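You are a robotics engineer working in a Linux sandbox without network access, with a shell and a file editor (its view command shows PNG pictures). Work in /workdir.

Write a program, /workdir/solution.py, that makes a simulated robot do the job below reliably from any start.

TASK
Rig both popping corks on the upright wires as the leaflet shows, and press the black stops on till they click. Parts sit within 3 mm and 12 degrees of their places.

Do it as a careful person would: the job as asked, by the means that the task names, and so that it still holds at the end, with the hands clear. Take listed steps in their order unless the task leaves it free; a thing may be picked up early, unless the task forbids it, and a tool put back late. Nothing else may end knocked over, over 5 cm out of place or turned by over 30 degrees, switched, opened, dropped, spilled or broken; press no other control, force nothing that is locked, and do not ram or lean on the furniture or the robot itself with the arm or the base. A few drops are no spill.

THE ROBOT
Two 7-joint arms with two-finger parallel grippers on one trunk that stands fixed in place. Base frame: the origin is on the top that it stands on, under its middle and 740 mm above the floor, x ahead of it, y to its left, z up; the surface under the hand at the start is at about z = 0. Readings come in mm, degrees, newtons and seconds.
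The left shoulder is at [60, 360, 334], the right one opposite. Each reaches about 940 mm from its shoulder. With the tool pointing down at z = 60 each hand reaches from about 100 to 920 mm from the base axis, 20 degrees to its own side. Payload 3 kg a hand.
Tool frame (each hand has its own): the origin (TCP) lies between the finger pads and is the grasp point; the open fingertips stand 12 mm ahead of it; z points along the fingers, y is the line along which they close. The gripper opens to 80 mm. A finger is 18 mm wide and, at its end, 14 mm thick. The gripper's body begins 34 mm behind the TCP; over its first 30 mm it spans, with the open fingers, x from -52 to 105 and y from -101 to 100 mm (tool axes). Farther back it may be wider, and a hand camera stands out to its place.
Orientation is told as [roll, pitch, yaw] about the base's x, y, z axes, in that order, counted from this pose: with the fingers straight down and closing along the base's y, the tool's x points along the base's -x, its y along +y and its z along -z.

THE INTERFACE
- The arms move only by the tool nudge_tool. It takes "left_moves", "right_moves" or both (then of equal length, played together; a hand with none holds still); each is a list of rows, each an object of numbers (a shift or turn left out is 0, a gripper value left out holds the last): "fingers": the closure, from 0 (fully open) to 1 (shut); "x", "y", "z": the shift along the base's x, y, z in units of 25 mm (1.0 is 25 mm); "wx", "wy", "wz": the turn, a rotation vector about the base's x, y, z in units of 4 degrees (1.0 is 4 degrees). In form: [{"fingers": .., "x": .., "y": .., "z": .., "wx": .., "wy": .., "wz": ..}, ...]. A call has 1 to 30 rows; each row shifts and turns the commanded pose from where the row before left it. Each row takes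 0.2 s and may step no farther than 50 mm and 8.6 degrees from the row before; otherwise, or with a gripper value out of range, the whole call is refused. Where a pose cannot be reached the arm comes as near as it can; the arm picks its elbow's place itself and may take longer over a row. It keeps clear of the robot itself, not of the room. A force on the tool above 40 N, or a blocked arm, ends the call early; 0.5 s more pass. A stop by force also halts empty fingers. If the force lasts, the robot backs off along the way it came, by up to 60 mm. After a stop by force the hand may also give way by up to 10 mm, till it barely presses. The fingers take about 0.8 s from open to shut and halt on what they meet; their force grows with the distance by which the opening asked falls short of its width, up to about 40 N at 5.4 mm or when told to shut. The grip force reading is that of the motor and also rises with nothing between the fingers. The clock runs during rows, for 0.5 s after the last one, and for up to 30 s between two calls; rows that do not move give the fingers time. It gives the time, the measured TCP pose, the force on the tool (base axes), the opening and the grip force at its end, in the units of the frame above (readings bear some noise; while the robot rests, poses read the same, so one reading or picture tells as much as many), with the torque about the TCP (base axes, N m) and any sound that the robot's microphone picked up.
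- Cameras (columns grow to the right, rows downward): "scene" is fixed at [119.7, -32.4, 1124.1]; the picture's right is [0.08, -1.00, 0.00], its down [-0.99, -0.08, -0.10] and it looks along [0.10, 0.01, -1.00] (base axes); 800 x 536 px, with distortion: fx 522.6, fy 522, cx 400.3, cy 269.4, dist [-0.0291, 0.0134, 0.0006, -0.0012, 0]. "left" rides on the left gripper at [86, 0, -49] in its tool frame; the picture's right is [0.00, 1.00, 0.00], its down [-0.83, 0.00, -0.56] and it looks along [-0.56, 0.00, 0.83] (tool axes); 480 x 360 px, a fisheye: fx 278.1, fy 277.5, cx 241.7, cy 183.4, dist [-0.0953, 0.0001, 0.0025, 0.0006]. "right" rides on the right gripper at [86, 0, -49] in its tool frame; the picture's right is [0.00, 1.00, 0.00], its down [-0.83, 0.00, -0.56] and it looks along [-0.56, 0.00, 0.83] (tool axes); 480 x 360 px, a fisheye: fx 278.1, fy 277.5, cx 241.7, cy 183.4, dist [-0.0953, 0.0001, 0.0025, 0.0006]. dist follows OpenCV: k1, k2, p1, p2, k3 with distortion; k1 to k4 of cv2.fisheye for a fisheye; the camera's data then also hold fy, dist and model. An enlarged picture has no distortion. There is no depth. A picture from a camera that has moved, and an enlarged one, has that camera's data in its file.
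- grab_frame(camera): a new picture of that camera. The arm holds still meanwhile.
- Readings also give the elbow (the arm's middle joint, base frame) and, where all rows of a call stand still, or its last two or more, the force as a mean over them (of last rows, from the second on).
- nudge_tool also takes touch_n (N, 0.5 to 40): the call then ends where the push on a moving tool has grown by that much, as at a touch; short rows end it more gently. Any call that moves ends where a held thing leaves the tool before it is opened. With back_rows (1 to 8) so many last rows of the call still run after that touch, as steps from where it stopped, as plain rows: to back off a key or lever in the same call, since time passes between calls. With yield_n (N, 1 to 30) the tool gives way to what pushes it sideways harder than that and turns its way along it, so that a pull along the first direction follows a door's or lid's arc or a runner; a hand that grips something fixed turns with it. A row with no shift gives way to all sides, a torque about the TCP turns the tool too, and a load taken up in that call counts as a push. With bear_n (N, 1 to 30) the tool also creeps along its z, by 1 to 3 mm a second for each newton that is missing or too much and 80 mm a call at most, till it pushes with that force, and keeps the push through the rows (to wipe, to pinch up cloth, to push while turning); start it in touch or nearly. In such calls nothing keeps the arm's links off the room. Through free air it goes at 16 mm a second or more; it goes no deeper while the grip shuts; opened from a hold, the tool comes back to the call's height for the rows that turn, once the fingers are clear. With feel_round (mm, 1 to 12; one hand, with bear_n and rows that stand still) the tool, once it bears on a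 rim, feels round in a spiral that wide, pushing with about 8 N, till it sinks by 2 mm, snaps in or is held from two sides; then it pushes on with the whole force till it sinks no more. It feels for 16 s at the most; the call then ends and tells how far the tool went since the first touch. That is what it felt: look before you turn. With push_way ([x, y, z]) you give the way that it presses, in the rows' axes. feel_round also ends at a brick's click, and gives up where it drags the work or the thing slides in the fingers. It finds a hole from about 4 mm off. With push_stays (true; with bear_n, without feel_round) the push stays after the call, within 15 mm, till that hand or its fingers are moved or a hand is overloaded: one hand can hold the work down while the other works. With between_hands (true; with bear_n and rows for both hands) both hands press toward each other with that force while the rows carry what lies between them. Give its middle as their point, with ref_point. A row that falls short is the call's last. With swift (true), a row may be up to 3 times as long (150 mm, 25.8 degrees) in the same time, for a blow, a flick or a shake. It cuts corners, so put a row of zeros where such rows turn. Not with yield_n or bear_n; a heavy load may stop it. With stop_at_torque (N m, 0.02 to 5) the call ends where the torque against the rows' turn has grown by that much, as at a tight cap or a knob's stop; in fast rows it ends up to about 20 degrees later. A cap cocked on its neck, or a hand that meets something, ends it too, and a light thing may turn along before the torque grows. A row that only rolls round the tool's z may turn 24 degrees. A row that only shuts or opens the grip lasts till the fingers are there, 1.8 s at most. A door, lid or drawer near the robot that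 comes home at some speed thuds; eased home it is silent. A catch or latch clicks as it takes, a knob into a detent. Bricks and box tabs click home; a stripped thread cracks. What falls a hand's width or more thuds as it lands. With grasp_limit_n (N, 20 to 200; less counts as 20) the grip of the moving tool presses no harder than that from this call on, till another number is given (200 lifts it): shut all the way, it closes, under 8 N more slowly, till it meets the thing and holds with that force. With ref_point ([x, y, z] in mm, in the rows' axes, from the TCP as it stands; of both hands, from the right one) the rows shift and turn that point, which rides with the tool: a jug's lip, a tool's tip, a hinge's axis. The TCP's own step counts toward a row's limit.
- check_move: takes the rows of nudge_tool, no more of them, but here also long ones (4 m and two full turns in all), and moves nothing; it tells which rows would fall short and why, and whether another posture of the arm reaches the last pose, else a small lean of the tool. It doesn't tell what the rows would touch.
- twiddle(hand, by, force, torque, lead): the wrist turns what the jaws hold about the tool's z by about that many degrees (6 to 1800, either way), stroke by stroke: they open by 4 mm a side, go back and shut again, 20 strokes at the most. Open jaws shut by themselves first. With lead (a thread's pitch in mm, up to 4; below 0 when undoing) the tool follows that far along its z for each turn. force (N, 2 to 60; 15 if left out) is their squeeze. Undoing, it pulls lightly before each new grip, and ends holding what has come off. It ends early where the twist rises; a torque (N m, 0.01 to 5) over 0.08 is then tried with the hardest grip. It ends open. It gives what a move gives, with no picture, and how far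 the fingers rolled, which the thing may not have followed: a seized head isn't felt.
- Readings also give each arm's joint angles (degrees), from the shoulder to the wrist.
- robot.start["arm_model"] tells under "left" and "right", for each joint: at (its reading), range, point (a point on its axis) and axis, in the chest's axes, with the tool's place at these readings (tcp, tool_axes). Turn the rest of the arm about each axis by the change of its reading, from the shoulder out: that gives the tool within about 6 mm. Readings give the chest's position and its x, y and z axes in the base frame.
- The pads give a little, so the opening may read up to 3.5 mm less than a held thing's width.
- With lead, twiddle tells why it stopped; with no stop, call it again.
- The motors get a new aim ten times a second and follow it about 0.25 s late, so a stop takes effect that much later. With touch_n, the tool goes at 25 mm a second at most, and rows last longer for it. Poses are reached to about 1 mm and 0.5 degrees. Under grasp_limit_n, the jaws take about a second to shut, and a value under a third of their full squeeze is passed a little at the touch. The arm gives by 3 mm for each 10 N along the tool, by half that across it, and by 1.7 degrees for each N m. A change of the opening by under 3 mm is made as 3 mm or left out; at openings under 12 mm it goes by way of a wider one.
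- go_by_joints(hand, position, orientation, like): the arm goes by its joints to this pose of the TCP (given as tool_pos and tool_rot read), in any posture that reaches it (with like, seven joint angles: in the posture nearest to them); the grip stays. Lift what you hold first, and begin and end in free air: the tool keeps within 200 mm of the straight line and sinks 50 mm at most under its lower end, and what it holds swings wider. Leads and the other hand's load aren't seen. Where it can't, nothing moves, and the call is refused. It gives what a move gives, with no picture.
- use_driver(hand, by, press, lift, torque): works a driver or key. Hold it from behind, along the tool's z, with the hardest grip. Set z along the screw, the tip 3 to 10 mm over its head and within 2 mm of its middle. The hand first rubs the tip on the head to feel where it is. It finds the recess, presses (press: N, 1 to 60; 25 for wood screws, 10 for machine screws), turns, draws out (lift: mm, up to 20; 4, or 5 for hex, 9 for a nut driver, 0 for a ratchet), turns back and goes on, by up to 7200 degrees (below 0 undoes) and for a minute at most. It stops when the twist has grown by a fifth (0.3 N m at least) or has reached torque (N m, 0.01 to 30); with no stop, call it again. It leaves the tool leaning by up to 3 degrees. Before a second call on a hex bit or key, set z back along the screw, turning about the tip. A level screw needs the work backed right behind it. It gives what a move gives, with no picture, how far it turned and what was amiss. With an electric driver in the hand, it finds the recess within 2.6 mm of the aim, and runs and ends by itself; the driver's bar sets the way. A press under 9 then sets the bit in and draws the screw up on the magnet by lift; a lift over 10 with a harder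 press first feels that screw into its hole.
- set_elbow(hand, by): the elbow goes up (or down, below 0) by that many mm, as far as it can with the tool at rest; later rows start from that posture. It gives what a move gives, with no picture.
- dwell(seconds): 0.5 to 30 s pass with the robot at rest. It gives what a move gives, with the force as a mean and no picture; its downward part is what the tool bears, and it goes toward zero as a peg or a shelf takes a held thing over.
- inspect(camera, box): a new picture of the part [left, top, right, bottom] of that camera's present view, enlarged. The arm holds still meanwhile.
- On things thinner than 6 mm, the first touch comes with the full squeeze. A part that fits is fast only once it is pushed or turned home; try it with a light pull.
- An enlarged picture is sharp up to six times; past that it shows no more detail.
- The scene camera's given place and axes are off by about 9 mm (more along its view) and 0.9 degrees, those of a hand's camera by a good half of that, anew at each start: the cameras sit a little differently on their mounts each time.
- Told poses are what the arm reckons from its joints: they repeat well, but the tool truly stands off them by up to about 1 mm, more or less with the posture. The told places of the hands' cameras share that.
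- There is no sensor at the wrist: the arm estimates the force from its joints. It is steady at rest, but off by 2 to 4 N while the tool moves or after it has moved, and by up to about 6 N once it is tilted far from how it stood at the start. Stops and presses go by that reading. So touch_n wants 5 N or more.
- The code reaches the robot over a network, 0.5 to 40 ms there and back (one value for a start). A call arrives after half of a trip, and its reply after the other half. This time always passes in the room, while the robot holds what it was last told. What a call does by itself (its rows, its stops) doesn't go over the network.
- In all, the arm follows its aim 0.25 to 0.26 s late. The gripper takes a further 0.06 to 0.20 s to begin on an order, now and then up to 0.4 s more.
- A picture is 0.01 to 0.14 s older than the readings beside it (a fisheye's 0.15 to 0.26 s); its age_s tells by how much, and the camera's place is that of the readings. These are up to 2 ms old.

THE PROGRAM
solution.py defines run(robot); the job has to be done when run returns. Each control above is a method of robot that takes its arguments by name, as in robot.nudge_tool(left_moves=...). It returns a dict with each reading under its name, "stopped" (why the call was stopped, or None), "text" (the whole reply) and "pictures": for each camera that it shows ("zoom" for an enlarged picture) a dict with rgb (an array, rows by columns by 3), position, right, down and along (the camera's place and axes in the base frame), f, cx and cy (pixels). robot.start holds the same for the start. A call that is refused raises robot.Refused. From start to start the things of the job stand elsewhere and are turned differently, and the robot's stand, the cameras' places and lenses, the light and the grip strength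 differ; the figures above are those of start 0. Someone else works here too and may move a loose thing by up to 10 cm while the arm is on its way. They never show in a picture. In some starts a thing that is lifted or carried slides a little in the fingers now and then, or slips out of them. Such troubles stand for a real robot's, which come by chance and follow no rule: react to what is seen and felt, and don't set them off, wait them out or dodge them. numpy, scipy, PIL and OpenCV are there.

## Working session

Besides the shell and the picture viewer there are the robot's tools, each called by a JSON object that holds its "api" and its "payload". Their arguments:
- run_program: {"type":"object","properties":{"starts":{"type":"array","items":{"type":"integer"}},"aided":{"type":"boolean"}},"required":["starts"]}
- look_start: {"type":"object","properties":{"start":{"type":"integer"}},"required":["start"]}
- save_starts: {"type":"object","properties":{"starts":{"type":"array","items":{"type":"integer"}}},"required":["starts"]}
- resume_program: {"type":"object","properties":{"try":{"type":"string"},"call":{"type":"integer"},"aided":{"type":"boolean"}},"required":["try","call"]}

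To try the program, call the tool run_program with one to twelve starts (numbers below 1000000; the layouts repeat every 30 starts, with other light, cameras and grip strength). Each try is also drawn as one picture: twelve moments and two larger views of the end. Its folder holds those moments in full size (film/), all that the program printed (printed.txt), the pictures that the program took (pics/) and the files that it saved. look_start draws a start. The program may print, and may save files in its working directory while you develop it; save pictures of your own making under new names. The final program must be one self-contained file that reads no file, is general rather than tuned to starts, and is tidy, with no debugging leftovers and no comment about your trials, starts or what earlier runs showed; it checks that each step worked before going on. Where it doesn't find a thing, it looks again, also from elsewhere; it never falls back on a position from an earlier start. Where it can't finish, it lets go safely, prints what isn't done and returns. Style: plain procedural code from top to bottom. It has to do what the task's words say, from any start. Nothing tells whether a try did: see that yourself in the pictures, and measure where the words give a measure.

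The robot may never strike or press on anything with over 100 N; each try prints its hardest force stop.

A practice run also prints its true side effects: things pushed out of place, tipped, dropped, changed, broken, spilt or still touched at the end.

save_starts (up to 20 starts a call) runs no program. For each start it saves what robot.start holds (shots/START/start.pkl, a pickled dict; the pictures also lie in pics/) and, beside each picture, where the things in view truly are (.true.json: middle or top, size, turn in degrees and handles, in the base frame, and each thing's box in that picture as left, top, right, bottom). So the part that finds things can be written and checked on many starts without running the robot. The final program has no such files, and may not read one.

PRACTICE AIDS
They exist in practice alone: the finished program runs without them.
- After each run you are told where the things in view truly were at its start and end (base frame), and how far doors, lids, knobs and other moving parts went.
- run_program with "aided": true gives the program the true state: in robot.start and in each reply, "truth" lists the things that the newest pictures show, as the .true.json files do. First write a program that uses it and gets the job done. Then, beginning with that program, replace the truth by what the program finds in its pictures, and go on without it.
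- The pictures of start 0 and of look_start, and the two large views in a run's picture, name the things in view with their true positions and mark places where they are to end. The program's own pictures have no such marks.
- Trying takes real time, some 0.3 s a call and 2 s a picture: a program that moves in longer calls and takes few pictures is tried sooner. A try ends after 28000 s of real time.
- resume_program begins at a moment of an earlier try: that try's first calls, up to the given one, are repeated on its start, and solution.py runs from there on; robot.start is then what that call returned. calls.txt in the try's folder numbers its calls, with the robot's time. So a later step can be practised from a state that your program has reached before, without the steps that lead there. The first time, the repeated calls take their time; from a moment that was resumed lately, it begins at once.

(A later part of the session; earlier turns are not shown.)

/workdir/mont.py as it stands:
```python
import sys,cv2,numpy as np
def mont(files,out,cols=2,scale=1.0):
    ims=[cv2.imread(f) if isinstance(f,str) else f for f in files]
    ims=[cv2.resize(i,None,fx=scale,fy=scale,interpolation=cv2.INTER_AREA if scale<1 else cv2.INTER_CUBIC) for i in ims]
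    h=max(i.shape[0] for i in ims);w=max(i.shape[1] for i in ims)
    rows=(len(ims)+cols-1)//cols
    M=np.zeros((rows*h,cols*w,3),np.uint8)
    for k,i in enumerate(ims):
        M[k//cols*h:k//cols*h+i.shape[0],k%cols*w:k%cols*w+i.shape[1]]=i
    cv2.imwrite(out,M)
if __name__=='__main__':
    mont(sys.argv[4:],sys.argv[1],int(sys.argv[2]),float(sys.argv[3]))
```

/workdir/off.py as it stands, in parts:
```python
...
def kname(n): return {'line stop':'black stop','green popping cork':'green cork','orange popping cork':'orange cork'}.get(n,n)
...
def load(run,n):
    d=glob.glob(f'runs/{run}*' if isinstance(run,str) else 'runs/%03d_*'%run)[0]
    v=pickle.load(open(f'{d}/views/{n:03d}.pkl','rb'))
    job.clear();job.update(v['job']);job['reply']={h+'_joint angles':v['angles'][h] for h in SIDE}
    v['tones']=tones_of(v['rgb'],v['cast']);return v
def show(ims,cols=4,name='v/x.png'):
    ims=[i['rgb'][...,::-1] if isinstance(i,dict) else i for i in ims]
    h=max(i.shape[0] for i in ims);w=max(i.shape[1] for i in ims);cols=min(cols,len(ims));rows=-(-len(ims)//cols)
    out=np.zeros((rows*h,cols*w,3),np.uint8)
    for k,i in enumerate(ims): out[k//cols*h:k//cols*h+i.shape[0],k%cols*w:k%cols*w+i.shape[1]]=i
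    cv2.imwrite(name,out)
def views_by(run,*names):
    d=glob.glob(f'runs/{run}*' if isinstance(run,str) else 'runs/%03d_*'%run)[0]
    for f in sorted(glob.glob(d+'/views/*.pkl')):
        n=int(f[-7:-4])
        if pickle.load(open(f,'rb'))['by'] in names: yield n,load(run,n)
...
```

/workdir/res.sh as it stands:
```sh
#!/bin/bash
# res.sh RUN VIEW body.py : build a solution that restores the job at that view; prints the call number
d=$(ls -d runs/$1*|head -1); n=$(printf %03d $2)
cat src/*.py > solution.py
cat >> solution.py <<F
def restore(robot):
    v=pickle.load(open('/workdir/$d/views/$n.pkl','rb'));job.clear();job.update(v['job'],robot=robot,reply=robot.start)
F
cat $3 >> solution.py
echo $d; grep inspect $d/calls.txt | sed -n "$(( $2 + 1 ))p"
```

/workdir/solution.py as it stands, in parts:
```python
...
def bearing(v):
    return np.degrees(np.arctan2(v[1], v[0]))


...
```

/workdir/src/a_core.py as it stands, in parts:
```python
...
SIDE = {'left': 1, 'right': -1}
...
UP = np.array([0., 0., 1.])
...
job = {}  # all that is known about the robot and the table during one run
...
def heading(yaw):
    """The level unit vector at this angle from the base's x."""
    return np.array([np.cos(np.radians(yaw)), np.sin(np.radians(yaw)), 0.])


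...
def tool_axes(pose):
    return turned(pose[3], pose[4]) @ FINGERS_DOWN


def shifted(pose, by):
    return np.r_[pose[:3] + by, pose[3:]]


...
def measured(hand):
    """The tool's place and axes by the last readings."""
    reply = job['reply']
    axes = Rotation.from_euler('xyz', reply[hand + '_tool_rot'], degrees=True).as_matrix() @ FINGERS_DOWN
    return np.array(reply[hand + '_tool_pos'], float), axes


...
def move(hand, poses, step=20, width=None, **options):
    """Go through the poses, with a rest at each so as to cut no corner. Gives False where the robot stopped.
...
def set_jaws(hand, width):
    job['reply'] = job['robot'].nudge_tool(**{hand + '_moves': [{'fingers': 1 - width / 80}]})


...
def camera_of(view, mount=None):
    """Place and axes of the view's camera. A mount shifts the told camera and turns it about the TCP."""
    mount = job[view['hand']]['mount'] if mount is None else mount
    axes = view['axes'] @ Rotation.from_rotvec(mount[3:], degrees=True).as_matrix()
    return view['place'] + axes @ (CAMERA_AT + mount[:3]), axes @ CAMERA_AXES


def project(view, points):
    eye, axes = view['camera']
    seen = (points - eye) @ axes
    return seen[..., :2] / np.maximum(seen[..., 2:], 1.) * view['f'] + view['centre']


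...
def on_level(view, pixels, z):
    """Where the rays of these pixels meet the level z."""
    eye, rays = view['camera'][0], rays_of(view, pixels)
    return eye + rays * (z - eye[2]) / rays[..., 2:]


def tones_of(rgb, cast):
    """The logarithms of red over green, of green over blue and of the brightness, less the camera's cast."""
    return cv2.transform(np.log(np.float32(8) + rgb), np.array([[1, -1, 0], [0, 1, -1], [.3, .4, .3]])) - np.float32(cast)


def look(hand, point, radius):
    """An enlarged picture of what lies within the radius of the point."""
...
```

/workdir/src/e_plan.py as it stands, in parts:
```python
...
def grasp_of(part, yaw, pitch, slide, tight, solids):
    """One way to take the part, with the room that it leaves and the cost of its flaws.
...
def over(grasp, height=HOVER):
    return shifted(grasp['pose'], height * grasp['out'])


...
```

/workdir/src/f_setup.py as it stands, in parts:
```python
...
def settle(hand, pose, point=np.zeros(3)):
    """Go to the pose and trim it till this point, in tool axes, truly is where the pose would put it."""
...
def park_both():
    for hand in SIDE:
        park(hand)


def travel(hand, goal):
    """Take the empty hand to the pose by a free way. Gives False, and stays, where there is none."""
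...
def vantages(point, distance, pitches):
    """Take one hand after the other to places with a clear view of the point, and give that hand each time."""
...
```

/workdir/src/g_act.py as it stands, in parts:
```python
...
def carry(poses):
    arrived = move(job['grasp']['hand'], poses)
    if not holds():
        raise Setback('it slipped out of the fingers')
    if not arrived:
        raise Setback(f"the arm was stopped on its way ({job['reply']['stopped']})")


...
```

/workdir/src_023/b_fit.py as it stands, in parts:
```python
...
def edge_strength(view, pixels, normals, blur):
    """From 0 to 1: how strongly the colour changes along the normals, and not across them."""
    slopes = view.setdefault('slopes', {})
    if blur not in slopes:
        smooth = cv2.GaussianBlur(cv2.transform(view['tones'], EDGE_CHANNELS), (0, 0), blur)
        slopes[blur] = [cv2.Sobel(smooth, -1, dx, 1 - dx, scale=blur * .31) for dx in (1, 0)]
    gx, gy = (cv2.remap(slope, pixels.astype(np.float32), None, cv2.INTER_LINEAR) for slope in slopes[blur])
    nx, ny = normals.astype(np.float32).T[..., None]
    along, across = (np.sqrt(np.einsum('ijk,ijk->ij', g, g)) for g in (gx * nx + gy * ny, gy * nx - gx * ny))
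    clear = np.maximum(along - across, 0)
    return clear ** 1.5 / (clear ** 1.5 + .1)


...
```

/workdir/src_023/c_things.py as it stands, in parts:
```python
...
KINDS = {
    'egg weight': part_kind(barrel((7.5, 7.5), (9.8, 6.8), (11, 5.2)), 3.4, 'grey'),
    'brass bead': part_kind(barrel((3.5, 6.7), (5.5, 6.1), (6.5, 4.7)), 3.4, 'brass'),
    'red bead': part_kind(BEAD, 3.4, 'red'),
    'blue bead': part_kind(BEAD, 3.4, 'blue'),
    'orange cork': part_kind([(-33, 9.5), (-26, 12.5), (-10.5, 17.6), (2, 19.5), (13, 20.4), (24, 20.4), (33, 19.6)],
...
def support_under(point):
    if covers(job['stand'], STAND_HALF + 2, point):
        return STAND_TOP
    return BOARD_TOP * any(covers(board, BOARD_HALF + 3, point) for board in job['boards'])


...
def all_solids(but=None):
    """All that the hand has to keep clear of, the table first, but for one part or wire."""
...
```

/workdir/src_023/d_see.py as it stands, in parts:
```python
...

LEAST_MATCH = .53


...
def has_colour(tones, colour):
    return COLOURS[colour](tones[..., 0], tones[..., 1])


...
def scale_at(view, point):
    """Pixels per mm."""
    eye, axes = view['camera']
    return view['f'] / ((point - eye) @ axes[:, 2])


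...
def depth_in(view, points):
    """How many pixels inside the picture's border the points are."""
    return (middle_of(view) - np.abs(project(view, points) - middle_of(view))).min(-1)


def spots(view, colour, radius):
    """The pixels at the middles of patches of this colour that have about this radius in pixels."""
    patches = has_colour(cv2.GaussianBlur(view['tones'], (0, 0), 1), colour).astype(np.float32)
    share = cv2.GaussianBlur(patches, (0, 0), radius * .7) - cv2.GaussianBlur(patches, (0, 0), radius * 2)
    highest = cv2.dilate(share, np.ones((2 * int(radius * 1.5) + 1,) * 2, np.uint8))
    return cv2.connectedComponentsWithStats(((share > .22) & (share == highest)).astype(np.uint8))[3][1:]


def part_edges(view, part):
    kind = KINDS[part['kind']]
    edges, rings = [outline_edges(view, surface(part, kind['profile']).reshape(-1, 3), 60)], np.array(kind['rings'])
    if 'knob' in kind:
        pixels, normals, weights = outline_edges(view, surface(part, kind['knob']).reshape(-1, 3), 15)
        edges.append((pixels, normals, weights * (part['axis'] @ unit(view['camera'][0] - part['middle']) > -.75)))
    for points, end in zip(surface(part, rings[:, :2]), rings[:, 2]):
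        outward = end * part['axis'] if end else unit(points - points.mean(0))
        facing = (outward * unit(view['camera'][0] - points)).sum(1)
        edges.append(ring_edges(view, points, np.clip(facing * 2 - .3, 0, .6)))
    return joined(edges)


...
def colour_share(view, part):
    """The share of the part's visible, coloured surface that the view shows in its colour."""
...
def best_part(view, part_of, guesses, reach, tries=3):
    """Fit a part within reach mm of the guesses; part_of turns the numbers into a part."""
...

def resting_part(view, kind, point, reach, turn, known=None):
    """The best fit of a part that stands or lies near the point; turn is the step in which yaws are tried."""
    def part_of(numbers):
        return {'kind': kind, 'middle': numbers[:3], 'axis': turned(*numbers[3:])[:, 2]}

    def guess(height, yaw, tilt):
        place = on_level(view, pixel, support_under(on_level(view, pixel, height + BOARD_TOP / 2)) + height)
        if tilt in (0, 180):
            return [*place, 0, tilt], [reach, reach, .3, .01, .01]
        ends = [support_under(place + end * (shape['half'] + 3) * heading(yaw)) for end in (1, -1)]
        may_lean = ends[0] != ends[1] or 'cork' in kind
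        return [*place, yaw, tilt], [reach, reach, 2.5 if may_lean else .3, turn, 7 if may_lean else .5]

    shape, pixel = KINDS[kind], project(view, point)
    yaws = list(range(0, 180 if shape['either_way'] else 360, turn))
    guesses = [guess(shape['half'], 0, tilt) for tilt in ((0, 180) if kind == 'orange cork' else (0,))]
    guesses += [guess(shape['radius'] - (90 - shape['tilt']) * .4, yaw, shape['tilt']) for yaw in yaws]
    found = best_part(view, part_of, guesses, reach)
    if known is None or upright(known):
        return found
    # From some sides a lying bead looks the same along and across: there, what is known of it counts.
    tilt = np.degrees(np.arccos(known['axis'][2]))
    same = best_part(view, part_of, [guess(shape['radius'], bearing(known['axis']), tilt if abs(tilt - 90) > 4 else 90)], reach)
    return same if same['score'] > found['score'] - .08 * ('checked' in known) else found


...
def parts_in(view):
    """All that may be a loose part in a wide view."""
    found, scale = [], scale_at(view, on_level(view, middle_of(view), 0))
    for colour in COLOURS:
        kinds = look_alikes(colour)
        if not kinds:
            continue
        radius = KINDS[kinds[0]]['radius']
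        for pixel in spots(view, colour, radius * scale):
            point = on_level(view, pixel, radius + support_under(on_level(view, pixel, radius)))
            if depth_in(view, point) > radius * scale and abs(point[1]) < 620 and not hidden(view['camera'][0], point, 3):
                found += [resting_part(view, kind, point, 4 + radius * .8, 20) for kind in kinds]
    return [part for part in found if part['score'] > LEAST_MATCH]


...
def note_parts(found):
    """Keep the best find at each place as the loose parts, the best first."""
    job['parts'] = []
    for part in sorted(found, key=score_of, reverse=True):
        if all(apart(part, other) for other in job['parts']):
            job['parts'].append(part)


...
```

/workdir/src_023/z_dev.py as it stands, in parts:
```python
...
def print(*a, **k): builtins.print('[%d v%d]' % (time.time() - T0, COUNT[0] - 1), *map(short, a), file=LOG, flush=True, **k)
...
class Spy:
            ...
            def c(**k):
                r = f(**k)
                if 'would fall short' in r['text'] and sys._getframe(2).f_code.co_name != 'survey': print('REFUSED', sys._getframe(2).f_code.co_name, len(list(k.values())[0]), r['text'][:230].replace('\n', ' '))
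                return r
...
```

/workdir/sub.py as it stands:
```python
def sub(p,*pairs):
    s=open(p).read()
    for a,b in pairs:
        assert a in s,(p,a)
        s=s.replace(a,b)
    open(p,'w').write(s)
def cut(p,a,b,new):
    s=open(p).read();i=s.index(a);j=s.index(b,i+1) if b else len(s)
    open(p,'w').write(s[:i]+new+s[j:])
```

{"api": "run_program", "payload": {"starts": [44,46,47,54,55,56,57,58], "aided": true}}

```text
start 44: the program ran to its end; ended at 709 s after 506 calls; force stops 0; side effects: none; picture: runs/026_start44/film.png
truly, at the start (base frame, mm): egg weight middle [474.0, -91.0, 11.0], turned -4.0 degrees; brass bead middle [226.0, -121.0, 7.0], turned 129.0 degrees; orange popping cork middle [338.0, -383.0, 43.0], turned -32.0 degrees; red bead middle [207.0, -179.0, 7.0], turned -81.0 degrees; egg weight middle [258.0, 185.0, 11.0], turned 172.0 degrees; brass bead middle [522.0, -188.0, 7.0], turned -154.0 degrees; green popping cork middle [433.0, 130.0, 43.0], turned 145.0 degrees; blue bead middle [149.0, 33.0, 7.0], turned -109.0 degrees; line stop middle [217.0, -278.0, 7.0], turned 59.0 degrees; line stop middle [306.0, -117.0, 7.0], turned -114.0 degrees; bead peg board middle [416.0, -374.0, 9.0], turned -104.0 degrees; cork leaflet middle [653.0, -124.0, 133.0], turned -90.0 degrees
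truly, at the end (base frame, mm): egg weight middle [390.0, -160.0, 61.0], turned -9.0 degrees; brass bead middle [390.0, -60.0, 79.0], turned 122.0 degrees; orange popping cork middle [390.0, -59.0, 118.0], turned -36.0 degrees; red bead middle [390.0, -59.0, 158.0], turned -90.0 degrees; egg weight middle [390.0, -60.0, 61.0], turned 179.0 degrees; brass bead middle [390.0, -160.0, 79.0], turned -141.0 degrees; green popping cork middle [389.0, -160.0, 118.0], turned 150.0 degrees; blue bead middle [390.0, -160.0, 158.0], turned -104.0 degrees; line stop middle [390.0, -160.0, 193.0], turned 121.0 degrees; line stop middle [390.0, -60.0, 193.0], turned 86.0 degrees; bead peg board middle [416.0, -374.0, 9.0], turned -104.0 degrees

start 46: the program ran to its end; ended at 759 s after 577 calls; force stops 0; side effects: none; picture: runs/026_start46/film.png
truly, at the start (base frame, mm): egg weight middle [470.0, -53.0, 11.0], turned -145.0 degrees; brass bead middle [406.0, -311.0, 7.0], turned 95.0 degrees; orange popping cork middle [491.0, -150.0, 33.0], turned 155.0 degrees; red bead middle [306.0, 57.0, 7.0], turned 109.0 degrees; egg weight middle [303.0, 116.0, 11.0], turned 81.0 degrees; brass bead middle [237.0, 91.0, 7.0], turned -134.0 degrees; green popping cork middle [470.0, 103.0, 33.0], turned 95.0 degrees; blue bead middle [260.0, 47.0, 7.0], turned -49.0 degrees; line stop middle [279.0, 158.0, 7.0], turned 61.0 degrees; line stop middle [359.0, -270.0, 7.0], turned 106.0 degrees; cork leaflet middle [654.0, 109.0, 133.0], turned -87.0 degrees
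truly, at the end (base frame, mm): egg weight middle [389.0, -10.0, 61.0], turned -146.0 degrees; brass bead middle [391.0, -10.0, 79.0], turned 83.0 degrees; orange popping cork middle [389.0, 90.0, 118.0], turned 152.0 degrees; red bead middle [390.0, 90.0, 158.0], turned 94.0 degrees; egg weight middle [390.0, 89.0, 61.0], turned -179.0 degrees; brass bead middle [389.0, 90.0, 79.0], turned -119.0 degrees; green popping cork middle [390.0, -11.0, 118.0], turned 104.0 degrees; blue bead middle [390.0, -10.0, 158.0], turned -25.0 degrees; line stop middle [390.0, 90.0, 193.0], turned 75.0 degrees; line stop middle [390.0, -10.0, 193.0], turned -95.0 degrees; cork peg board middle [380.0, 275.0, 9.0], turned -90.0 degrees

start 47: the program ran to its end; ended at 683 s after 494 calls; force stops 0; side effects: none; picture: runs/026_start47/film.png
truly, at the start (base frame, mm): egg weight middle [188.0, 80.0, 11.0], turned 142.0 degrees; brass bead middle [150.0, -267.0, 7.0], turned -27.0 degrees; orange popping cork middle [328.0, -162.0, 43.0], turned 170.0 degrees; red bead middle [368.0, -26.0, 7.0], turned 126.0 degrees; egg weight middle [229.0, 333.0, 21.0], turned -31.0 degrees; brass bead middle [183.0, 401.0, 7.0], turned -119.0 degrees; green popping cork middle [374.0, 322.0, 43.0], turned 142.0 degrees; blue bead middle [141.0, 220.0, 7.0], turned 128.0 degrees; line stop middle [128.0, -131.0, 7.0], turned -75.0 degrees; line stop middle [141.0, 61.0, 7.0], turned 26.0 degrees; cork leaflet middle [539.0, 54.0, 133.0], turned -80.0 degrees; cork peg board middle [280.0, 275.0, 9.0], turned -90.0 degrees
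truly, at the end (base frame, mm): egg weight middle [290.0, -10.0, 61.0], turned 147.0 degrees; brass bead middle [290.0, -10.0, 79.0], turned -125.0 degrees; orange popping cork middle [291.0, 90.0, 118.0], turned 165.0 degrees; red bead middle [291.0, 90.0, 158.0], turned 120.0 degrees; egg weight middle [290.0, 90.0, 61.0], turned -52.0 degrees; brass bead middle [290.0, 90.0, 79.0], turned -119.0 degrees; green popping cork middle [289.0, -10.0, 118.0], turned 154.0 degrees; blue bead middle [290.0, -10.0, 158.0], turned 138.0 degrees; line stop middle [290.0, -10.0, 193.0], turned -37.0 degrees; line stop middle [290.0, 90.0, 193.0], turned -17.0 degrees; cork peg board middle [280.0, 275.0, 9.0], turned -90.0 degrees

start 54: the program ran to its end; ended at 945 s after 760 calls; force stops 0; side effects: none; picture: runs/026_start54/film.png
truly, at the start (base frame, mm): egg weight middle [453.0, 7.0, 11.0], turned 157.0 degrees; brass bead middle [274.0, 137.0, 7.0], turned -97.0 degrees; orange popping cork middle [521.0, -241.0, 33.0], turned 177.0 degrees; red bead middle [270.0, 178.0, 7.0], turned 1.0 degrees; egg weight middle [538.0, 341.0, 11.0], turned 18.0 degrees; brass bead middle [285.0, 76.0, 7.0], turned 131.0 degrees; green popping cork middle [412.0, 471.0, 33.0], turned -18.0 degrees; blue bead middle [518.0, 200.0, 7.0], turned -115.0 degrees; line stop middle [310.0, 33.0, 7.0], turned -106.0 degrees; line stop middle [258.0, -32.0, 6.0], turned -61.0 degrees; cork leaflet middle [671.0, 121.0, 133.0], turned -91.0 degrees; bead peg board middle [305.0, -148.0, 9.0], turned -98.0 degrees; cork peg board middle [380.0, 325.0, 9.0], turned -90.0 degrees
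truly, at the end (base frame, mm): egg weight middle [390.0, 40.0, 61.0], turned 143.0 degrees; brass bead middle [390.0, 140.0, 79.0], turned -92.0 degrees; orange popping cork middle [391.0, 140.0, 118.0], turned 144.0 degrees; red bead middle [390.0, 141.0, 158.0], turned 53.0 degrees; egg weight middle [391.0, 140.0, 61.0], turned 62.0 degrees; brass bead middle [390.0, 41.0, 79.0], turned 173.0 degrees; green popping cork middle [389.0, 40.0, 118.0], turned -29.0 degrees; blue bead middle [390.0, 41.0, 158.0], turned -112.0 degrees; line stop middle [390.0, 140.0, 193.0], turned 90.0 degrees; line stop middle [390.0, 40.0, 193.0], turned 159.0 degrees; cork peg board middle [380.0, 325.0, 9.0], turned -90.0 degrees

start 55: the program ran to its end; ended at 661 s after 487 calls; force stops 0; side effects: none; picture: runs/026_start55/film.png
truly, at the start (base frame, mm): egg weight middle [324.0, 242.0, 21.0], turned 121.0 degrees; brass bead middle [495.0, -212.0, 7.0], turned -176.0 degrees; orange popping cork middle [294.0, 63.0, 33.0], turned -170.0 degrees; red bead middle [487.0, -103.0, 7.0], turned -94.0 degrees; egg weight middle [461.0, 235.0, 11.0], turned 131.0 degrees; brass bead middle [451.0, 83.0, 7.0], turned 55.0 degrees; green popping cork middle [253.0, 158.0, 33.0], turned -63.0 degrees; blue bead middle [517.0, 143.0, 7.0], turned 7.0 degrees; line stop middle [273.0, -223.0, 17.0], turned -118.0 degrees; line stop middle [346.0, -289.0, 17.0], turned -121.0 degrees; cork leaflet middle [679.0, -35.0, 133.0], turned -92.0 degrees; bead peg board middle [315.0, -224.0, 9.0], turned -79.0 degrees; cork peg board middle [332.0, 310.0, 9.0], turned -88.0 degrees
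truly, at the end (base frame, mm): egg weight middle [390.0, 91.0, 61.0], turned 123.0 degrees; brass bead middle [390.0, -11.0, 79.0], turned 171.0 degrees; orange popping cork middle [390.0, 89.0, 118.0], turned -170.0 degrees; red bead middle [391.0, 90.0, 158.0], turned -98.0 degrees; egg weight middle [390.0, -10.0, 61.0], turned 137.0 degrees; brass bead middle [390.0, 89.0, 79.0], turned -5.0 degrees; green popping cork middle [390.0, -9.0, 118.0], turned -56.0 degrees; blue bead middle [391.0, -10.0, 158.0], turned 8.0 degrees; line stop middle [390.0, 90.0, 193.0], turned 90.0 degrees; line stop middle [390.0, -10.0, 193.0], turned 15.0 degrees; cork peg board middle [332.0, 310.0, 9.0], turned -88.0 degrees

start 56: the program ran to its end; ended at 692 s after 498 calls; force stops 0; side effects: none; picture: runs/026_start56/film.png
truly, at the start (base frame, mm): egg weight middle [278.0, 18.0, 11.0], turned -175.0 degrees; brass bead middle [208.0, -37.0, 7.0], turned 88.0 degrees; orange popping cork middle [594.0, -221.0, 33.0], turned -78.0 degrees; red bead middle [281.0, -143.0, 7.0], turned -144.0 degrees; egg weight middle [430.0, 83.0, 21.0], turned -48.0 degrees; brass bead middle [506.0, -152.0, 7.0], turned 53.0 degrees; green popping cork middle [474.0, 303.0, 33.0], turned 26.0 degrees; blue bead middle [332.0, -10.0, 7.0], turned 81.0 degrees; line stop middle [468.0, -36.0, 7.0], turned -133.0 degrees; cork leaflet middle [677.0, 69.0, 133.0], turned -85.0 degrees; bead peg board middle [380.0, -295.0, 9.0], turned -90.0 degrees; cork peg board middle [415.0, 152.0, 9.0], turned -102.0 degrees
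truly, at the end (base frame, mm): egg weight middle [390.0, -109.0, 61.0], turned 160.0 degrees; brass bead middle [390.0, -11.0, 79.0], turned 70.0 degrees; orange popping cork middle [391.0, -11.0, 118.0], turned -84.0 degrees; red bead middle [390.0, -10.0, 158.0], turned -142.0 degrees; egg weight middle [390.0, -10.0, 61.0], turned -39.0 degrees; brass bead middle [390.0, -110.0, 79.0], turned 62.0 degrees; green popping cork middle [389.0, -110.0, 118.0], turned 29.0 degrees; blue bead middle [390.0, -110.0, 158.0], turned 61.0 degrees; line stop middle [390.0, -110.0, 193.0], turned 15.0 degrees; line stop middle [390.0, -10.0, 193.0], turned -155.0 degrees; bead peg board middle [380.0, -295.0, 9.0], turned -90.0 degrees

start 57: the program ran to its end; ended at 748 s after 572 calls; force stops 0; side effects: none; picture: runs/026_start57/film.png
truly, at the start (base frame, mm): egg weight middle [473.0, -51.0, 11.0], turned 9.0 degrees; brass bead middle [545.0, -282.0, 7.0], turned 85.0 degrees; orange popping cork middle [247.0, -78.0, 33.0], turned -112.0 degrees; red bead middle [568.0, -383.0, 7.0], turned -125.0 degrees; egg weight middle [233.0, 109.0, 11.0], turned 11.0 degrees; brass bead middle [535.0, -26.0, 7.0], turned 163.0 degrees; green popping cork middle [311.0, 3.0, 33.0], turned -105.0 degrees; blue bead middle [333.0, -196.0, 7.0], turned -166.0 degrees; line stop middle [276.0, -187.0, 7.0], turned -117.0 degrees; line stop middle [410.0, -366.0, 17.0], turned 159.0 degrees; bead peg board middle [362.0, -336.0, 9.0], turned -94.0 degrees; cork leaflet middle [680.0, -59.0, 133.0], turned -88.0 degrees; cork peg board middle [380.0, 175.0, 9.0], turned -90.0 degrees
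truly, at the end (base frame, mm): egg weight middle [390.0, -110.0, 61.0], turned 3.0 degrees; brass bead middle [390.0, -10.0, 79.0], turned 81.0 degrees; orange popping cork middle [391.0, -10.0, 118.0], turned -106.0 degrees; red bead middle [390.0, -9.0, 158.0], turned -176.0 degrees; egg weight middle [389.0, -10.0, 61.0], turned 39.0 degrees; brass bead middle [390.0, -109.0, 79.0], turned 10.0 degrees; green popping cork middle [390.0, -110.0, 118.0], turned 159.0 degrees; blue bead middle [390.0, -110.0, 158.0], turned -109.0 degrees; line stop middle [390.0, -10.0, 193.0], turned 108.0 degrees; line stop middle [390.0, -110.0, 193.0], turned -45.0 degrees; bead peg board middle [362.0, -336.0, 9.0], turned -94.0 degrees

start 58: the program ran to its end; ended at 748 s after 606 calls; force stops 0; side effects: none; picture: runs/026_start58/film.png
truly, at the start (base frame, mm): egg weight middle [472.0, 355.0, 11.0], turned 47.0 degrees; brass bead middle [196.0, -266.0, 7.0], turned 88.0 degrees; orange popping cork middle [338.0, -19.0, 33.0], turned 154.0 degrees; red bead middle [468.0, 43.0, 7.0], turned -130.0 degrees; egg weight middle [328.0, 56.0, 11.0], turned -139.0 degrees; brass bead middle [491.0, -58.0, 7.0], turned 49.0 degrees; green popping cork middle [522.0, 272.0, 18.0], turned 91.0 degrees; blue bead middle [347.0, 247.0, 17.0], turned -117.0 degrees; line stop middle [494.0, -110.0, 7.0], turned -19.0 degrees; line stop middle [444.0, -398.0, 7.0], turned 177.0 degrees; cork leaflet middle [660.0, 80.0, 133.0], turned -93.0 degrees; cork peg board middle [380.0, 225.0, 9.0], turned -90.0 degrees
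truly, at the end (base frame, mm): egg weight middle [390.0, 41.0, 61.0], turned 51.0 degrees; brass bead middle [389.0, -60.0, 79.0], turned 83.0 degrees; orange popping cork middle [390.0, 41.0, 118.0], turned -3.0 degrees; red bead middle [390.0, 40.0, 158.0], turned -112.0 degrees; egg weight middle [390.0, -61.0, 61.0], turned -128.0 degrees; brass bead middle [390.0, 41.0, 79.0], turned 32.0 degrees; green popping cork middle [391.0, -60.0, 118.0], turned -177.0 degrees; blue bead middle [390.0, -60.0, 158.0], turned -114.0 degrees; line stop middle [390.0, 40.0, 193.0], turned -15.0 degrees; line stop middle [444.0, -398.0, 7.0], turned 177.0 degrees; bead peg board middle [380.0, -245.0, 9.0], turned -90.0 degrees
```

```bash
cd /workdir; cat > st.sh <<'EOF'
#!/bin/bash
for d in runs/$1_*; do echo "-- $d refusals $(grep -c REFUSED $d/log.txt)"; sed "s/stopped in row.*tool got/TOUCH/; s/egg weight/egg/g; s/ bead//g; s/black stop/stop/g; s/  */ /g; s/; the commanded.*//; s/stopped in row//" $d/log.txt | awk '/ lower .*True/&&p~/ held /{print "   miss",$0} /The [a-z]*( cork)?:|SLID|STOPPED|set down|Giving|Look|lacks|END|Traceback|Error|approach.*(TOUCH|stopped)|couldn/{print} {p=$0}' | grep -v "no longer in its\|STOPPED carry.*left the tool" | sed 's/held .*still/still/' | cut -c1-${2:-130} | head -${3:-14}; done
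EOF
./st.sh 026
```

```text
-- runs/026_start44 refusals 2
[255 v57] STOPPED pick rig  6 (right hand): the arm was blocked
[502 v97] The stop: it has to be taken anew to reach the wire.
[509 v97] set down [ 240. -160. 16.55 -90. -25. ] 250.00
[647 v113] END 708.70
-- runs/026_start46 refusals 0
[551 v106] The stop: it slipped out of the fingers.
[631 v130] approach [ 0.68 -0.17 2.25] TOUCH
[673 v135] END 759.20
-- runs/026_start47 refusals 7
[622 v110] END 683.30
-- runs/026_start54 refusals 0
[246 v58] The brass: it slipped out of the fingers.
[396 v90] The orange cork: it slipped out of the fingers.
[566 v128] The red: it slipped out of the fingers.
[732 v169] still (0.34 [ -6.82 6.44 -110.9 ]) slid (0.70 [ -9.45 8.4 -107.4 ]) SLID
   miss [753 v172] lower [ -1.11 0.13 191.19] True (1.70 4.10 4.00) None
   miss [761 v173] lower [ -0.71 2.2 192.76] True (1.80 4.50 3.00) None
[835 v183] END 945.20
-- runs/026_start55 refusals 4
[612 v112] END 661.00
-- runs/026_start56 refusals 0
[484 v98] The stop: it has to be taken anew to reach the wire.
[489 v99] set down [280. 0. 16.67 0. -25. ] 250.00
[632 v115] END 691.90
-- runs/026_start57 refusals 0
[202 v50] The brass: it slipped out of the fingers.
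[667 v135] END 748.30
-- runs/026_start58 refusals 0
[676 v152] Giving up: no loose stop was found.
[681 v152] The wire by the green dot still lacks: stop.
[681 v152] END 747.70
```

```bash
cd /workdir; grep -v "dots\|pads" runs/026_start58/log.txt | sed -n '4,22p' | cut -c1-120; tail -12 runs/026_start58/log.txt | cut -c1-170; cat > t32.py <<'EOF'
exec(open('off.py').read())
P=np.array([444,-398,6.5]);ims=[]
ref=load('026_start58',140);J={h:dict(job[h]) for h in SIDE}
for n,v in views_by('026_start58','survey'):
    v['tones']=tones_of(v['rgb'],J[v['hand']]['cast']);v['camera']=camera_of(v,J[v['hand']]['mount'])
    if depth_in(v,P)>5:
        job.update({k:ref['job'][k] for k in ('stand','boards','leaflet','wires')})
        px=project(v,P);sc=scale_at(v,P);sp=spots(v,'grey',7.5*sc);d=np.linalg.norm(sp-px,axis=1).min() if len(sp) else -1
        f=resting_part(v,'black stop',P,10,20);x,y=px.astype(int)
        print(n,v['hand'],px,sc,'spot',round(d,1),f['score'],f['middle'],f['axis'],colour_share(v,f),v['tones'][y-2:y+3,x-2:x+3].mean((0,1)),v['rgb'][y-2:y+3,x-2:x+3].mean((0,1)),J[v['hand']]['cast'])
        im=np.pad(v['rgb'][...,::-1],((40,40),(40,40),(0,0)))[y:y+80,x:x+80];ims.append(cv2.resize(im,None,fx=3,fy=3,interpolation=cv2.INTER_CUBIC))
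        m=np.pad(has_colour(cv2.GaussianBlur(v['tones'],(0,0),1),'grey'),40)[y:y+80,x:x+80];ims.append(cv2.resize(np.dstack([m*255]*3).astype(np.uint8),None,fx=3,fy=3))
show(ims[:8],4)
EOF
OMP_NUM_THREADS=1 python t32.py
```

```text
[89 v30]
[391.38  -9.21   0.25]
[566.04  83.57  -3.  ]
([380. 226.   0.] [ 380. -244.    1.])
{orange cork [338.79 -18.1   33.03] [-0.  0.  1.] 1.34}
{blue bead [347.78 247.8   17.  ] [-0. -0.  1.] 1.23}
{red bead [469.81  43.55   6.99] [-0.  0.  1.] 1.22}
{brass bead [ 195.93 -265.75    6.49] [ 0. -0.  1.] 1.22}
{brass bead [492.73 -58.4    6.49] [-0. -0.  1.] 1.22}
{green cork [522.35 272.99  19.36] [ 1.    0.02 -0.04] 1.19}
{egg weight [328.14  57.06  11.  ] [-0. -0.  1.] 1.19}
{egg weight [472.69 355.4   11.  ] [-0. -0.  1.] 0.81}
{black stop [ 494.59 -110.06    6.45] [ 0.95 -0.33 -0.  ] 0.76}
[89 v30] ===== egg weight
[98 v32] glance left {egg weight [472.69 355.4   11.  ] [-0. -0.  1.] 0.81} {egg weight [472.58 355.67  11.  ] [ 0. -0. 
[102 v32] grasp {[472.58 355.67  16.15 -25.    30.  ] 0 15.00 26.46 {egg weight [-2.57  0.    4.46] [ 0.5   0.   -0.87] 
[106 v33] hover {egg weight [471.62 355.08  11.03] [ 0. -0.  1.] 0.89}
[110 v33] approach [0.98 0.82 0.55] None
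[111 v33] grip 13.40 (-1.00 0.30 2.40)
[532 v98] way 165.00 -68.97 170.00
[553 v100] wire 0.57 [ -1.51  -1.17 192.  ] [-1.38 -0.6  -0.  ]
[554 v101] held [  -5.77    7.58 -111.03] still (0.65 [  -5.83    7.56 -111.08]) slid (0.53 [  -5.95    7.89 -107.3 ]) 
[561 v101] lower [ -1.68  -0.52 182.8 ] False (3.40 0.00 3.20) None
[562 v101] lower [ -1.86  -1.12 181.59] True (2.60 1.00 -2.20) snap
[563 v101] let go None
[574 v102] sits black stop 0.82 [-0.06  0.09  0.19]
[574 v102] ===== black stop
[676 v152] Giving up: no loose black stop was found.
[681 v152] The wire by the orange dot is rigged.
[681 v152] The wire by the green dot still lacks: black stop.
[681 v152] END 747.70
14 right [335.29 417.47] 1.7336872422050835 spot 38.7 0.27897088618354965 [ 438.18 -401.63    6.45] [-1.    0.01  0.  ] 1.0 [0.03 0.02 4.29] [66.   64.4  65.04] [-0.   -0.03  0.  ]
15 right [339.89 112.5 ] 1.8370527579829252 spot 20.1 0.290367960352638 [ 443.3  -389.85    6.45] [-0.72 -0.7   0.  ] 0.9722222222222222 [0.02 0.02 4.29] [65.56 64.28 65.28] [-0.   -0.03  0.  ]
16 right [  8.55 113.86] 1.8358076242890649 spot 45.6 0.30208377366767925 [ 438.81 -393.58    6.45] [-1.    0.09  0.  ] 1.0 [0.02 0.02 4.31] [67.16 65.92 66.8 ] [-0.   -0.03  0.  ]
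17 right [ 25.96 421.66] 1.7301105095008833 spot 42.1 0.308495240990585 [ 445.83 -395.1     6.45] [-0.14  0.99  0.  ] 1.0 [0.02 0.02 4.19] [58.8  57.56 58.24] [-0.   -0.03  0.  ]
113 right [332.5  417.64] 1.736996966710442 spot 20.6 0.2930925829810276 [ 445.82 -400.89    6.45] [-0.21 -0.98  0.  ] 1.0 [0.02 0.02 4.32] [68.24 66.72 67.52] [-0.   -0.03  0.  ]
114 right [336.51 110.81] 1.8409194408485214 spot 20.7 0.2718554612393155 [ 445.95 -401.13    6.45] [-0.2  -0.98 -0.  ] 1.0 [0.02 0.02 4.24] [62.28 60.88 61.44] [-0.   -0.03  0.  ]
115 right [  5.86 113.21] 1.8370407221585778 spot 46.3 0.29551258374586753 [ 439.31 -387.68    6.45] [-0.29 -0.96 -0.  ] 1.0 [0.02 0.03 4.22] [60.72 59.52 59.8 ] [-0.   -0.03  0.  ]
116 right [ 20.46 420.45] 1.7344925722145983 spot 42.6 0.2927166234087464 [ 445.97 -395.85    6.45] [-0.16  0.99  0.  ] 1.0 [0.02 0.02 4.26] [63.28 62.   62.68] [-0.   -0.03  0.  ]
142 right [176.59 266.6 ] 1.725280816680835 spot 19.3 0.31139685568665254 [ 438.98 -407.04    6.45] [-0.34  0.94  0.  ] 0.9722222222222222 [0.03 0.02 4.36] [71.16 69.36 70.4 ] [-0.   -0.03  0.  ]
```

View /workdir/v/x.png

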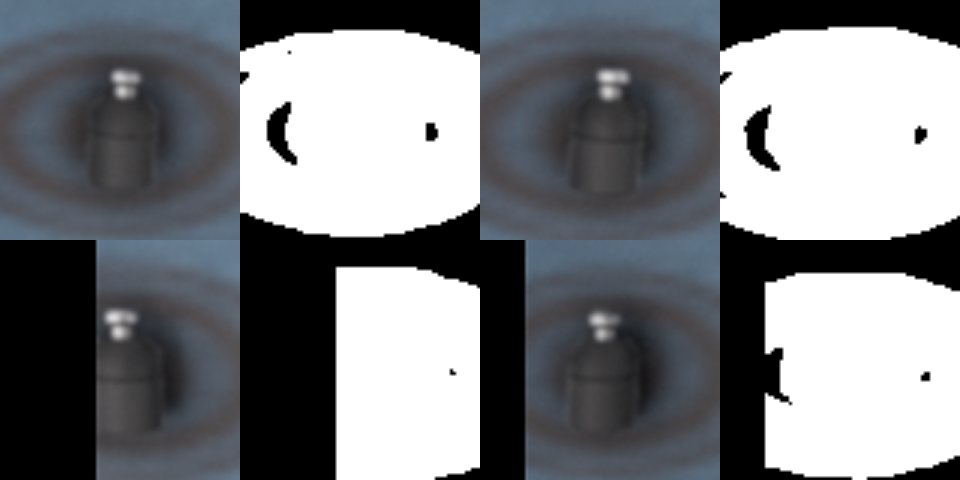

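```bash
cd /workdir; cat > body.py <<'EOF'
def run(robot):
    restore(robot); park_both()
    P=np.array([444,-398,6.45])
    for hand in itertools.islice(vantages(P, 420, (4, 18, 58, 34)), 3):
        look(hand,P,140);look(hand,P,50)
    part={'kind':'black stop','middle':P,'axis':heading(-3),'score':1};job['parts']=[part]
    for yaw,pitch in ((177,21),(-3,-25),(177,40),(-3,0),(87,0)):
        g=grasp_of(part,yaw-360*(yaw>100),pitch,0,False,all_solids(part));g['out']=-tool_axes(g['pose'])[:,2]
        if travel('right',over(g)):
            set_jaws('right',28);look('right',P,33);print(yaw,pitch)
    park_both()
EOF
./res.sh 026_start58 102 body.py
```

```text
runs/026_start58
446 630.5 s inspect
```

{"api": "resume_program", "payload": {"try": "026_start58", "call": 446}}

```text
start 58: the program ran to its end; ended at 670 s after 30 calls; force stops 0; side effects: none; picture: runs/027_start58/film.png
truly, at the start (base frame, mm): egg weight middle [472.0, 355.0, 11.0], turned 47.0 degrees; brass bead middle [196.0, -266.0, 7.0], turned 88.0 degrees; orange popping cork middle [338.0, -19.0, 33.0], turned 154.0 degrees; red bead middle [468.0, 43.0, 7.0], turned -130.0 degrees; egg weight middle [328.0, 56.0, 11.0], turned -139.0 degrees; brass bead middle [491.0, -58.0, 7.0], turned 49.0 degrees; green popping cork middle [522.0, 272.0, 18.0], turned 91.0 degrees; blue bead middle [347.0, 247.0, 17.0], turned -117.0 degrees; line stop middle [494.0, -110.0, 7.0], turned -19.0 degrees; line stop middle [444.0, -398.0, 7.0], turned 177.0 degrees; cork leaflet middle [660.0, 80.0, 133.0], turned -93.0 degrees; cork peg board middle [380.0, 225.0, 9.0], turned -90.0 degrees
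truly, at the end (base frame, mm): egg weight middle [390.0, 41.0, 61.0], turned 51.0 degrees; brass bead middle [389.0, -60.0, 79.0], turned 83.0 degrees; orange popping cork middle [390.0, 41.0, 118.0], turned -3.0 degrees; red bead middle [390.0, 40.0, 158.0], turned -112.0 degrees; egg weight middle [390.0, -61.0, 61.0], turned -128.0 degrees; brass bead middle [390.0, 41.0, 79.0], turned 32.0 degrees; green popping cork middle [391.0, -60.0, 118.0], turned -177.0 degrees; blue bead middle [390.0, -60.0, 158.0], turned -114.0 degrees; line stop middle [390.0, 40.0, 193.0], turned -15.0 degrees; line stop middle [444.0, -398.0, 7.0], turned 177.0 degrees; bead peg board middle [380.0, -245.0, 9.0], turned -90.0 degrees
```

```bash
cd /workdir; cat src/*.py > solution.py; cat > t33.py <<'EOF'
exec(open('off.py').read())
P=np.array([444,-398,6.5]);ims=[]
for n in range(11):
    try: v=load('027_start58',n)
    except Exception: break
    if v['radius']==140: continue
    px=project(v,P);sc=scale_at(v,P);x,y=px.astype(int);r=int(24*sc)
    im=np.pad(v['rgb'][...,::-1],((r,r),(r,r),(0,0)))[y:y+2*r,x:x+2*r];ims.append(cv2.resize(np.clip(im*2.2-40,0,255).astype(np.uint8),(260,260),interpolation=cv2.INTER_AREA))
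    line=''
    for gain in (1,2,3,4):
        w=dict(v,tones=v['tones']*np.float32(gain));w.pop('slopes',None)
        _cs=colour_share;colour_share=lambda *a:1
        f=resting_part(w,'black stop',P,15,15);colour_share=_cs
        line+=' | %.2f %s %.0f'%(f['score'],f['middle'][:2].round(1),bearing(f['axis']))
    print(n,v['hand'],round(sc,1),line)
show(ims,4)
EOF
OMP_NUM_THREADS=1 python t33.py
```

```text
1 right 4.1  | 0.36 [ 445.4 -397.9] 177 | 0.59 [ 445.3 -397.9] 178 | 0.69 [ 445.3 -398. ] 178 | 0.74 [ 445.3 -398. ] 177
3 right 4.1  | 0.34 [ 445.3 -397.3] 177 | 0.63 [ 445.2 -397.2] 177 | 0.75 [ 445.3 -397.2] 176 | 0.58 [ 444.1 -388.2] 46
5 right 4.1  | 0.24 [ 442.7 -407.5] 119 | 0.37 [ 443.7 -408.4] -59 | 0.53 [ 443.7 -408.4] -59 | 0.60 [ 443.8 -408.4] -59
6 right 7.3  | 0.40 [ 444.3 -397.8] 177 | 0.65 [ 444.3 -397.8] 177 | 0.76 [ 444.2 -397.8] 177 | 0.48 [ 442.  -398.4] 99
7 right 7.2  | 0.52 [ 443.9 -397.8] 177 | 0.80 [ 443.9 -397.7] 177 | 0.89 [ 443.9 -397.7] 177 | 0.93 [ 444.  -397.7] 177
```

View /workdir/v/x.png

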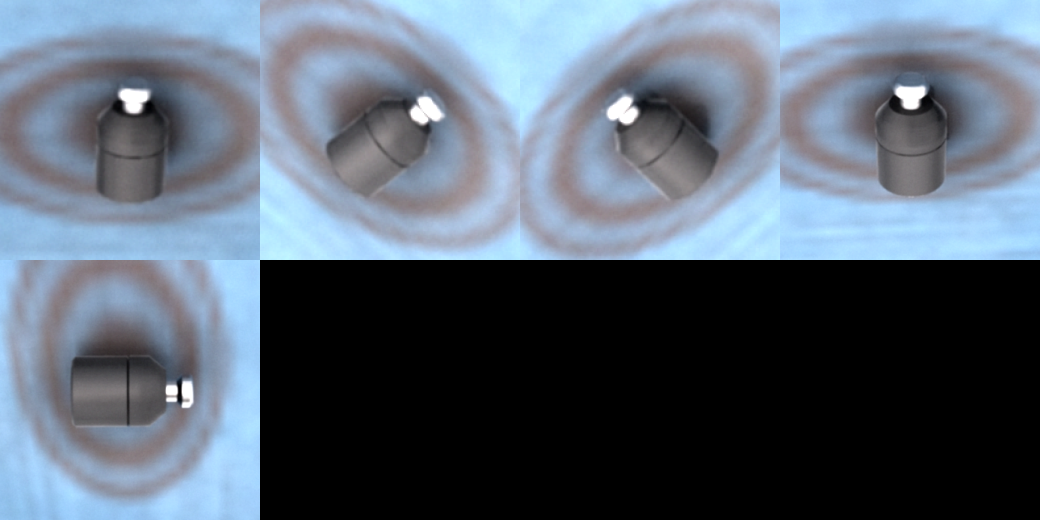

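```bash
cd /workdir; cat > /tmp/e3.py <<'EOF'
from sub import sub, cut
sub('src/b_fit.py',("    clear = np.maximum(along - across, 0)\n","    clear = np.maximum(along - across, 0) * view.get('contrast', 1)\n"))
sub('src/d_see.py',
("LEAST_MATCH = .53\n","LEAST_MATCH, FAINT_MATCH = .53, .6\n"),
("def part_edges(view, part):",'''def glints(view, scale):
    """The pixels of small bright spots amid grey: they give away a grey part that lies on a knot of the wood."""
    light, grey = view['tones'][..., 2], has_colour(view['tones'], 'grey').astype(np.float32)
    bright = cv2.GaussianBlur(light, (0, 0), scale) - cv2.GaussianBlur(light, (0, 0), 6 * scale) > .25
    amid_grey = cv2.GaussianBlur(grey, (0, 0), 8 * scale) > .45
    return cv2.connectedComponentsWithStats((bright & amid_grey).astype(np.uint8))[3][1:]


def part_edges(view, part):'''),
("def resting_part(view, kind, point, reach, turn, known=None):",'''def faint_stops(view, point, reach):
    """Fits, at raised contrast, of lying stops whose knobs glint near the point. They never count for much."""
    def part_of(numbers):
        return {'kind': 'black stop', 'middle': numbers[:3], 'axis': heading(numbers[3])}

    for pixel in glints(view, scale_at(view, point)):
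        knob = on_level(view, pixel, KINDS['black stop']['radius'] + 1)
        if np.linalg.norm(knob - point) < reach + 10 and not support_under(knob):
            guesses = [([*(knob - UP - 9 * heading(yaw)), yaw], [2, 2, .3, 10]) for yaw in range(0, 360, 15)]
            found = best_part(dict(view, contrast=2.5), part_of, guesses, 2)
            yield dict(found, score=min(found['score'], FAINT_MATCH + found['score'] / 100))


def resting_part(view, kind, point, reach, turn, known=None):'''),
("""    found = best_part(view, part_of, guesses, reach)
""","""    found = best_part(view, part_of, guesses, reach)
    if kind == 'black stop' and found['score'] < FAINT_MATCH:
        found = max([found, *faint_stops(view, point, reach)], key=score_of)
"""),
("        for pixel in spots(view, colour, radius * scale):\n","        for pixel in [*spots(view, colour, radius * scale), *(glints(view, scale) if colour == 'grey' else [])]:\n"),
)
EOF
PYTHONPATH=. python /tmp/e3.py; cat > t34.py <<'EOF'
exec(open('off.py').read())
import sys
P=np.array([444,-398,6.5])
if len(sys.argv)<2:
  for n in range(8):
    v=load('027_start58',n)
    if v['radius']==140: print(n,[(p['kind'],p['middle'].round(),round(p['score'],3)) for p in parts_in(v)]);continue
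    f=resting_part(v,'black stop',P+[5,-6,0],15,15);print(n,f['score'],f['middle'],bearing(f['axis']))
for run in sys.argv[1:]:
    V=[v for n,v in itertools.takewhile(lambda e:e[0]<30,views_by(run,'survey'))]
    ref=load(run,33);t=time.time();found=[]
    truth={(t['name'],tuple(np.round(t['centre']))) for v in V for t in (v['truth'] or [])}
    for v in V:
        v['tones']=tones_of(v['rgb'],job[v['hand']]['cast']);v['camera']=camera_of(v);found+=parts_in(dict(v))
    note_parts(found);out=[]
    for p in job['parts']:
        d=min(((np.linalg.norm(np.array(c[:2])-p['middle'][:2]),kname(k)) for k,c in truth))
        if d[0]>7 or d[1]!=p['kind'] or p['score']<.62: out.append('%s %s %.3f [%s %.0f]'%(p['kind'],p['middle'].round(),p['score'],d[1],d[0]))
    print(run,len(job['parts']),'%.0fs'%(time.time()-t),out,flush=True)
EOF
export OMP_NUM_THREADS=1; python t34.py; (timeout 500 python t34.py $(ls runs | grep '^026') $(ls runs | grep '^021' ) > /tmp/a.txt 2>&1 &  timeout 500 python t34.py $(ls runs | grep '^022\|^023' | grep -v 'start14\|start4[467]') > /tmp/b.txt 2>&1; wait); cat /tmp/a.txt /tmp/b.txt | sed 's/  */ /g' | cut -c1-330
```

```text
0 [('black stop', array([ 441., -407.,    6.]), np.float64(0.595)), ('black stop', array([ 441., -407.,    6.]), np.float64(0.598))]
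1 0.6065018331757147 [ 445.33 -397.92    6.45] 177.16415244829477
2 [('black stop', array([ 441., -406.,    6.]), np.float64(0.588)), ('black stop', array([ 441., -406.,    6.]), np.float64(0.588))]
3 0.6072315161939236 [ 445.12 -397.24    6.47] 175.67752256308384
4 [('black stop', array([ 446., -401.,    6.]), np.float64(0.607))]
5 0.6073568080932557 [ 445.57 -398.38    6.45] 176.96076054476612
6 0.6071587407490926 [ 444.23 -397.82    6.47] 176.76673131974587
7 0.6085833971019875 [ 443.94 -397.7     6.4 ] 177.35934966258387
026_start44 10 7s []
026_start46 10 6s []
026_start47 10 6s []
026_start54 11 6s ['egg weight [279. -61. 7.] 0.564 [black stop 36]']
026_start55 10 6s []
026_start56 10 8s []
026_start57 10 9s ['black stop [ 277. -186. 6.] 0.608 [black stop 1]']
026_start58 10 9s ['black stop [ 443. -390. 6.] 0.606 [black stop 8]']
021_start18 10 7s ['egg weight [ 213. -272. 21.] 0.776 [black stop 4]']
021_start2 11 6s ['egg weight [ 589. -316. 7.] 0.547 [black stop 127]']
021_start21 11 6s ['egg weight [ 589. -316. 7.] 0.547 [black stop 127]']
021_start22 10 7s []
021_start7 10 7s []
021_start8 10 8s []
022_start10 10 8s []
022_start11 10 7s []
022_start12 10 6s []
022_start13 10 8s []
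022_start5 11 8s ['egg weight [ 588. -262. 8.] 0.542 [black stop 92]']
022_start8 10 8s []
022_start9 10 8s []
023_start33 10 8s []
023_start45 11 9s ['egg weight [ 602. -214. 8.] 0.596 [black stop 216]']
023_start49 10 7s []
023_start50 10 8s []
023_start53 10 6s []
```

```bash
cd /workdir; grep 'v5[67]\]' runs/026_start44/log.txt | sed 's/  */ /g' | cut -c1-200; cat > body.py <<'EOF'
def run(robot):
    restore(robot); hand='right'
    pose=np.array([521.47,-188.39,14.9,10,-12]);out=-tool_axes(pose)[:,2]
    def rep(t):
        r=job['reply'];print(t,measured(hand)[0]-pose[:3],r['right_force'],r['right_torque'],r['right_joint angles'],r['stopped'],r.get('heard'))
    settle(hand,shifted(pose,25*out));rep('settled')
    for d in (20,15,10,7,4,2,0):
        move(hand,[shifted(pose,d*out)],step=5,touch_n=8);rep(d)
    for c,r in (('scene',None),):
        robot.grab_frame(camera='scene')
    look('left',np.array([480,-188,60.]),200)
EOF
./res.sh 026_start44 57 body.py
```

```text
[244 v56] glance right {brass bead [ 521.4 -188.39 6.49] [-0. 0. 1.] 1.23} {brass bead [ 521.31 -188.19 6.49] [-0. -0. 1.] 1.21}
[247 v56] grasp {[ 521.31 -188.19 14.9 10. -12. ] 0 13.40 24.74 {brass bead [1.75 0. 8.23] [-0.21 0. -0.98] 1.21 True} True 5.95 0.16 5.89 right [-0.2 -0.04 0.98]} 110.00
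[251 v57] hover {brass bead [ 521.65 -188.46 6.37] [ 0. -0. 1.] 1.13}
[255 v57] STOPPED pick rig stopped in row 6 (right hand): the arm was blocked; the commanded pose is now the measured one (520.10 -188.30 17.60)
[255 v57] approach [-1.55 0.16 2.7 ] stopped in row 6 (right hand): the arm was blocked; the commanded pose is now the measured one
[256 v57] grip 11.80 (-0.80 -0.70 0.40)
runs/026_start44
222 265.1 s inspect
```

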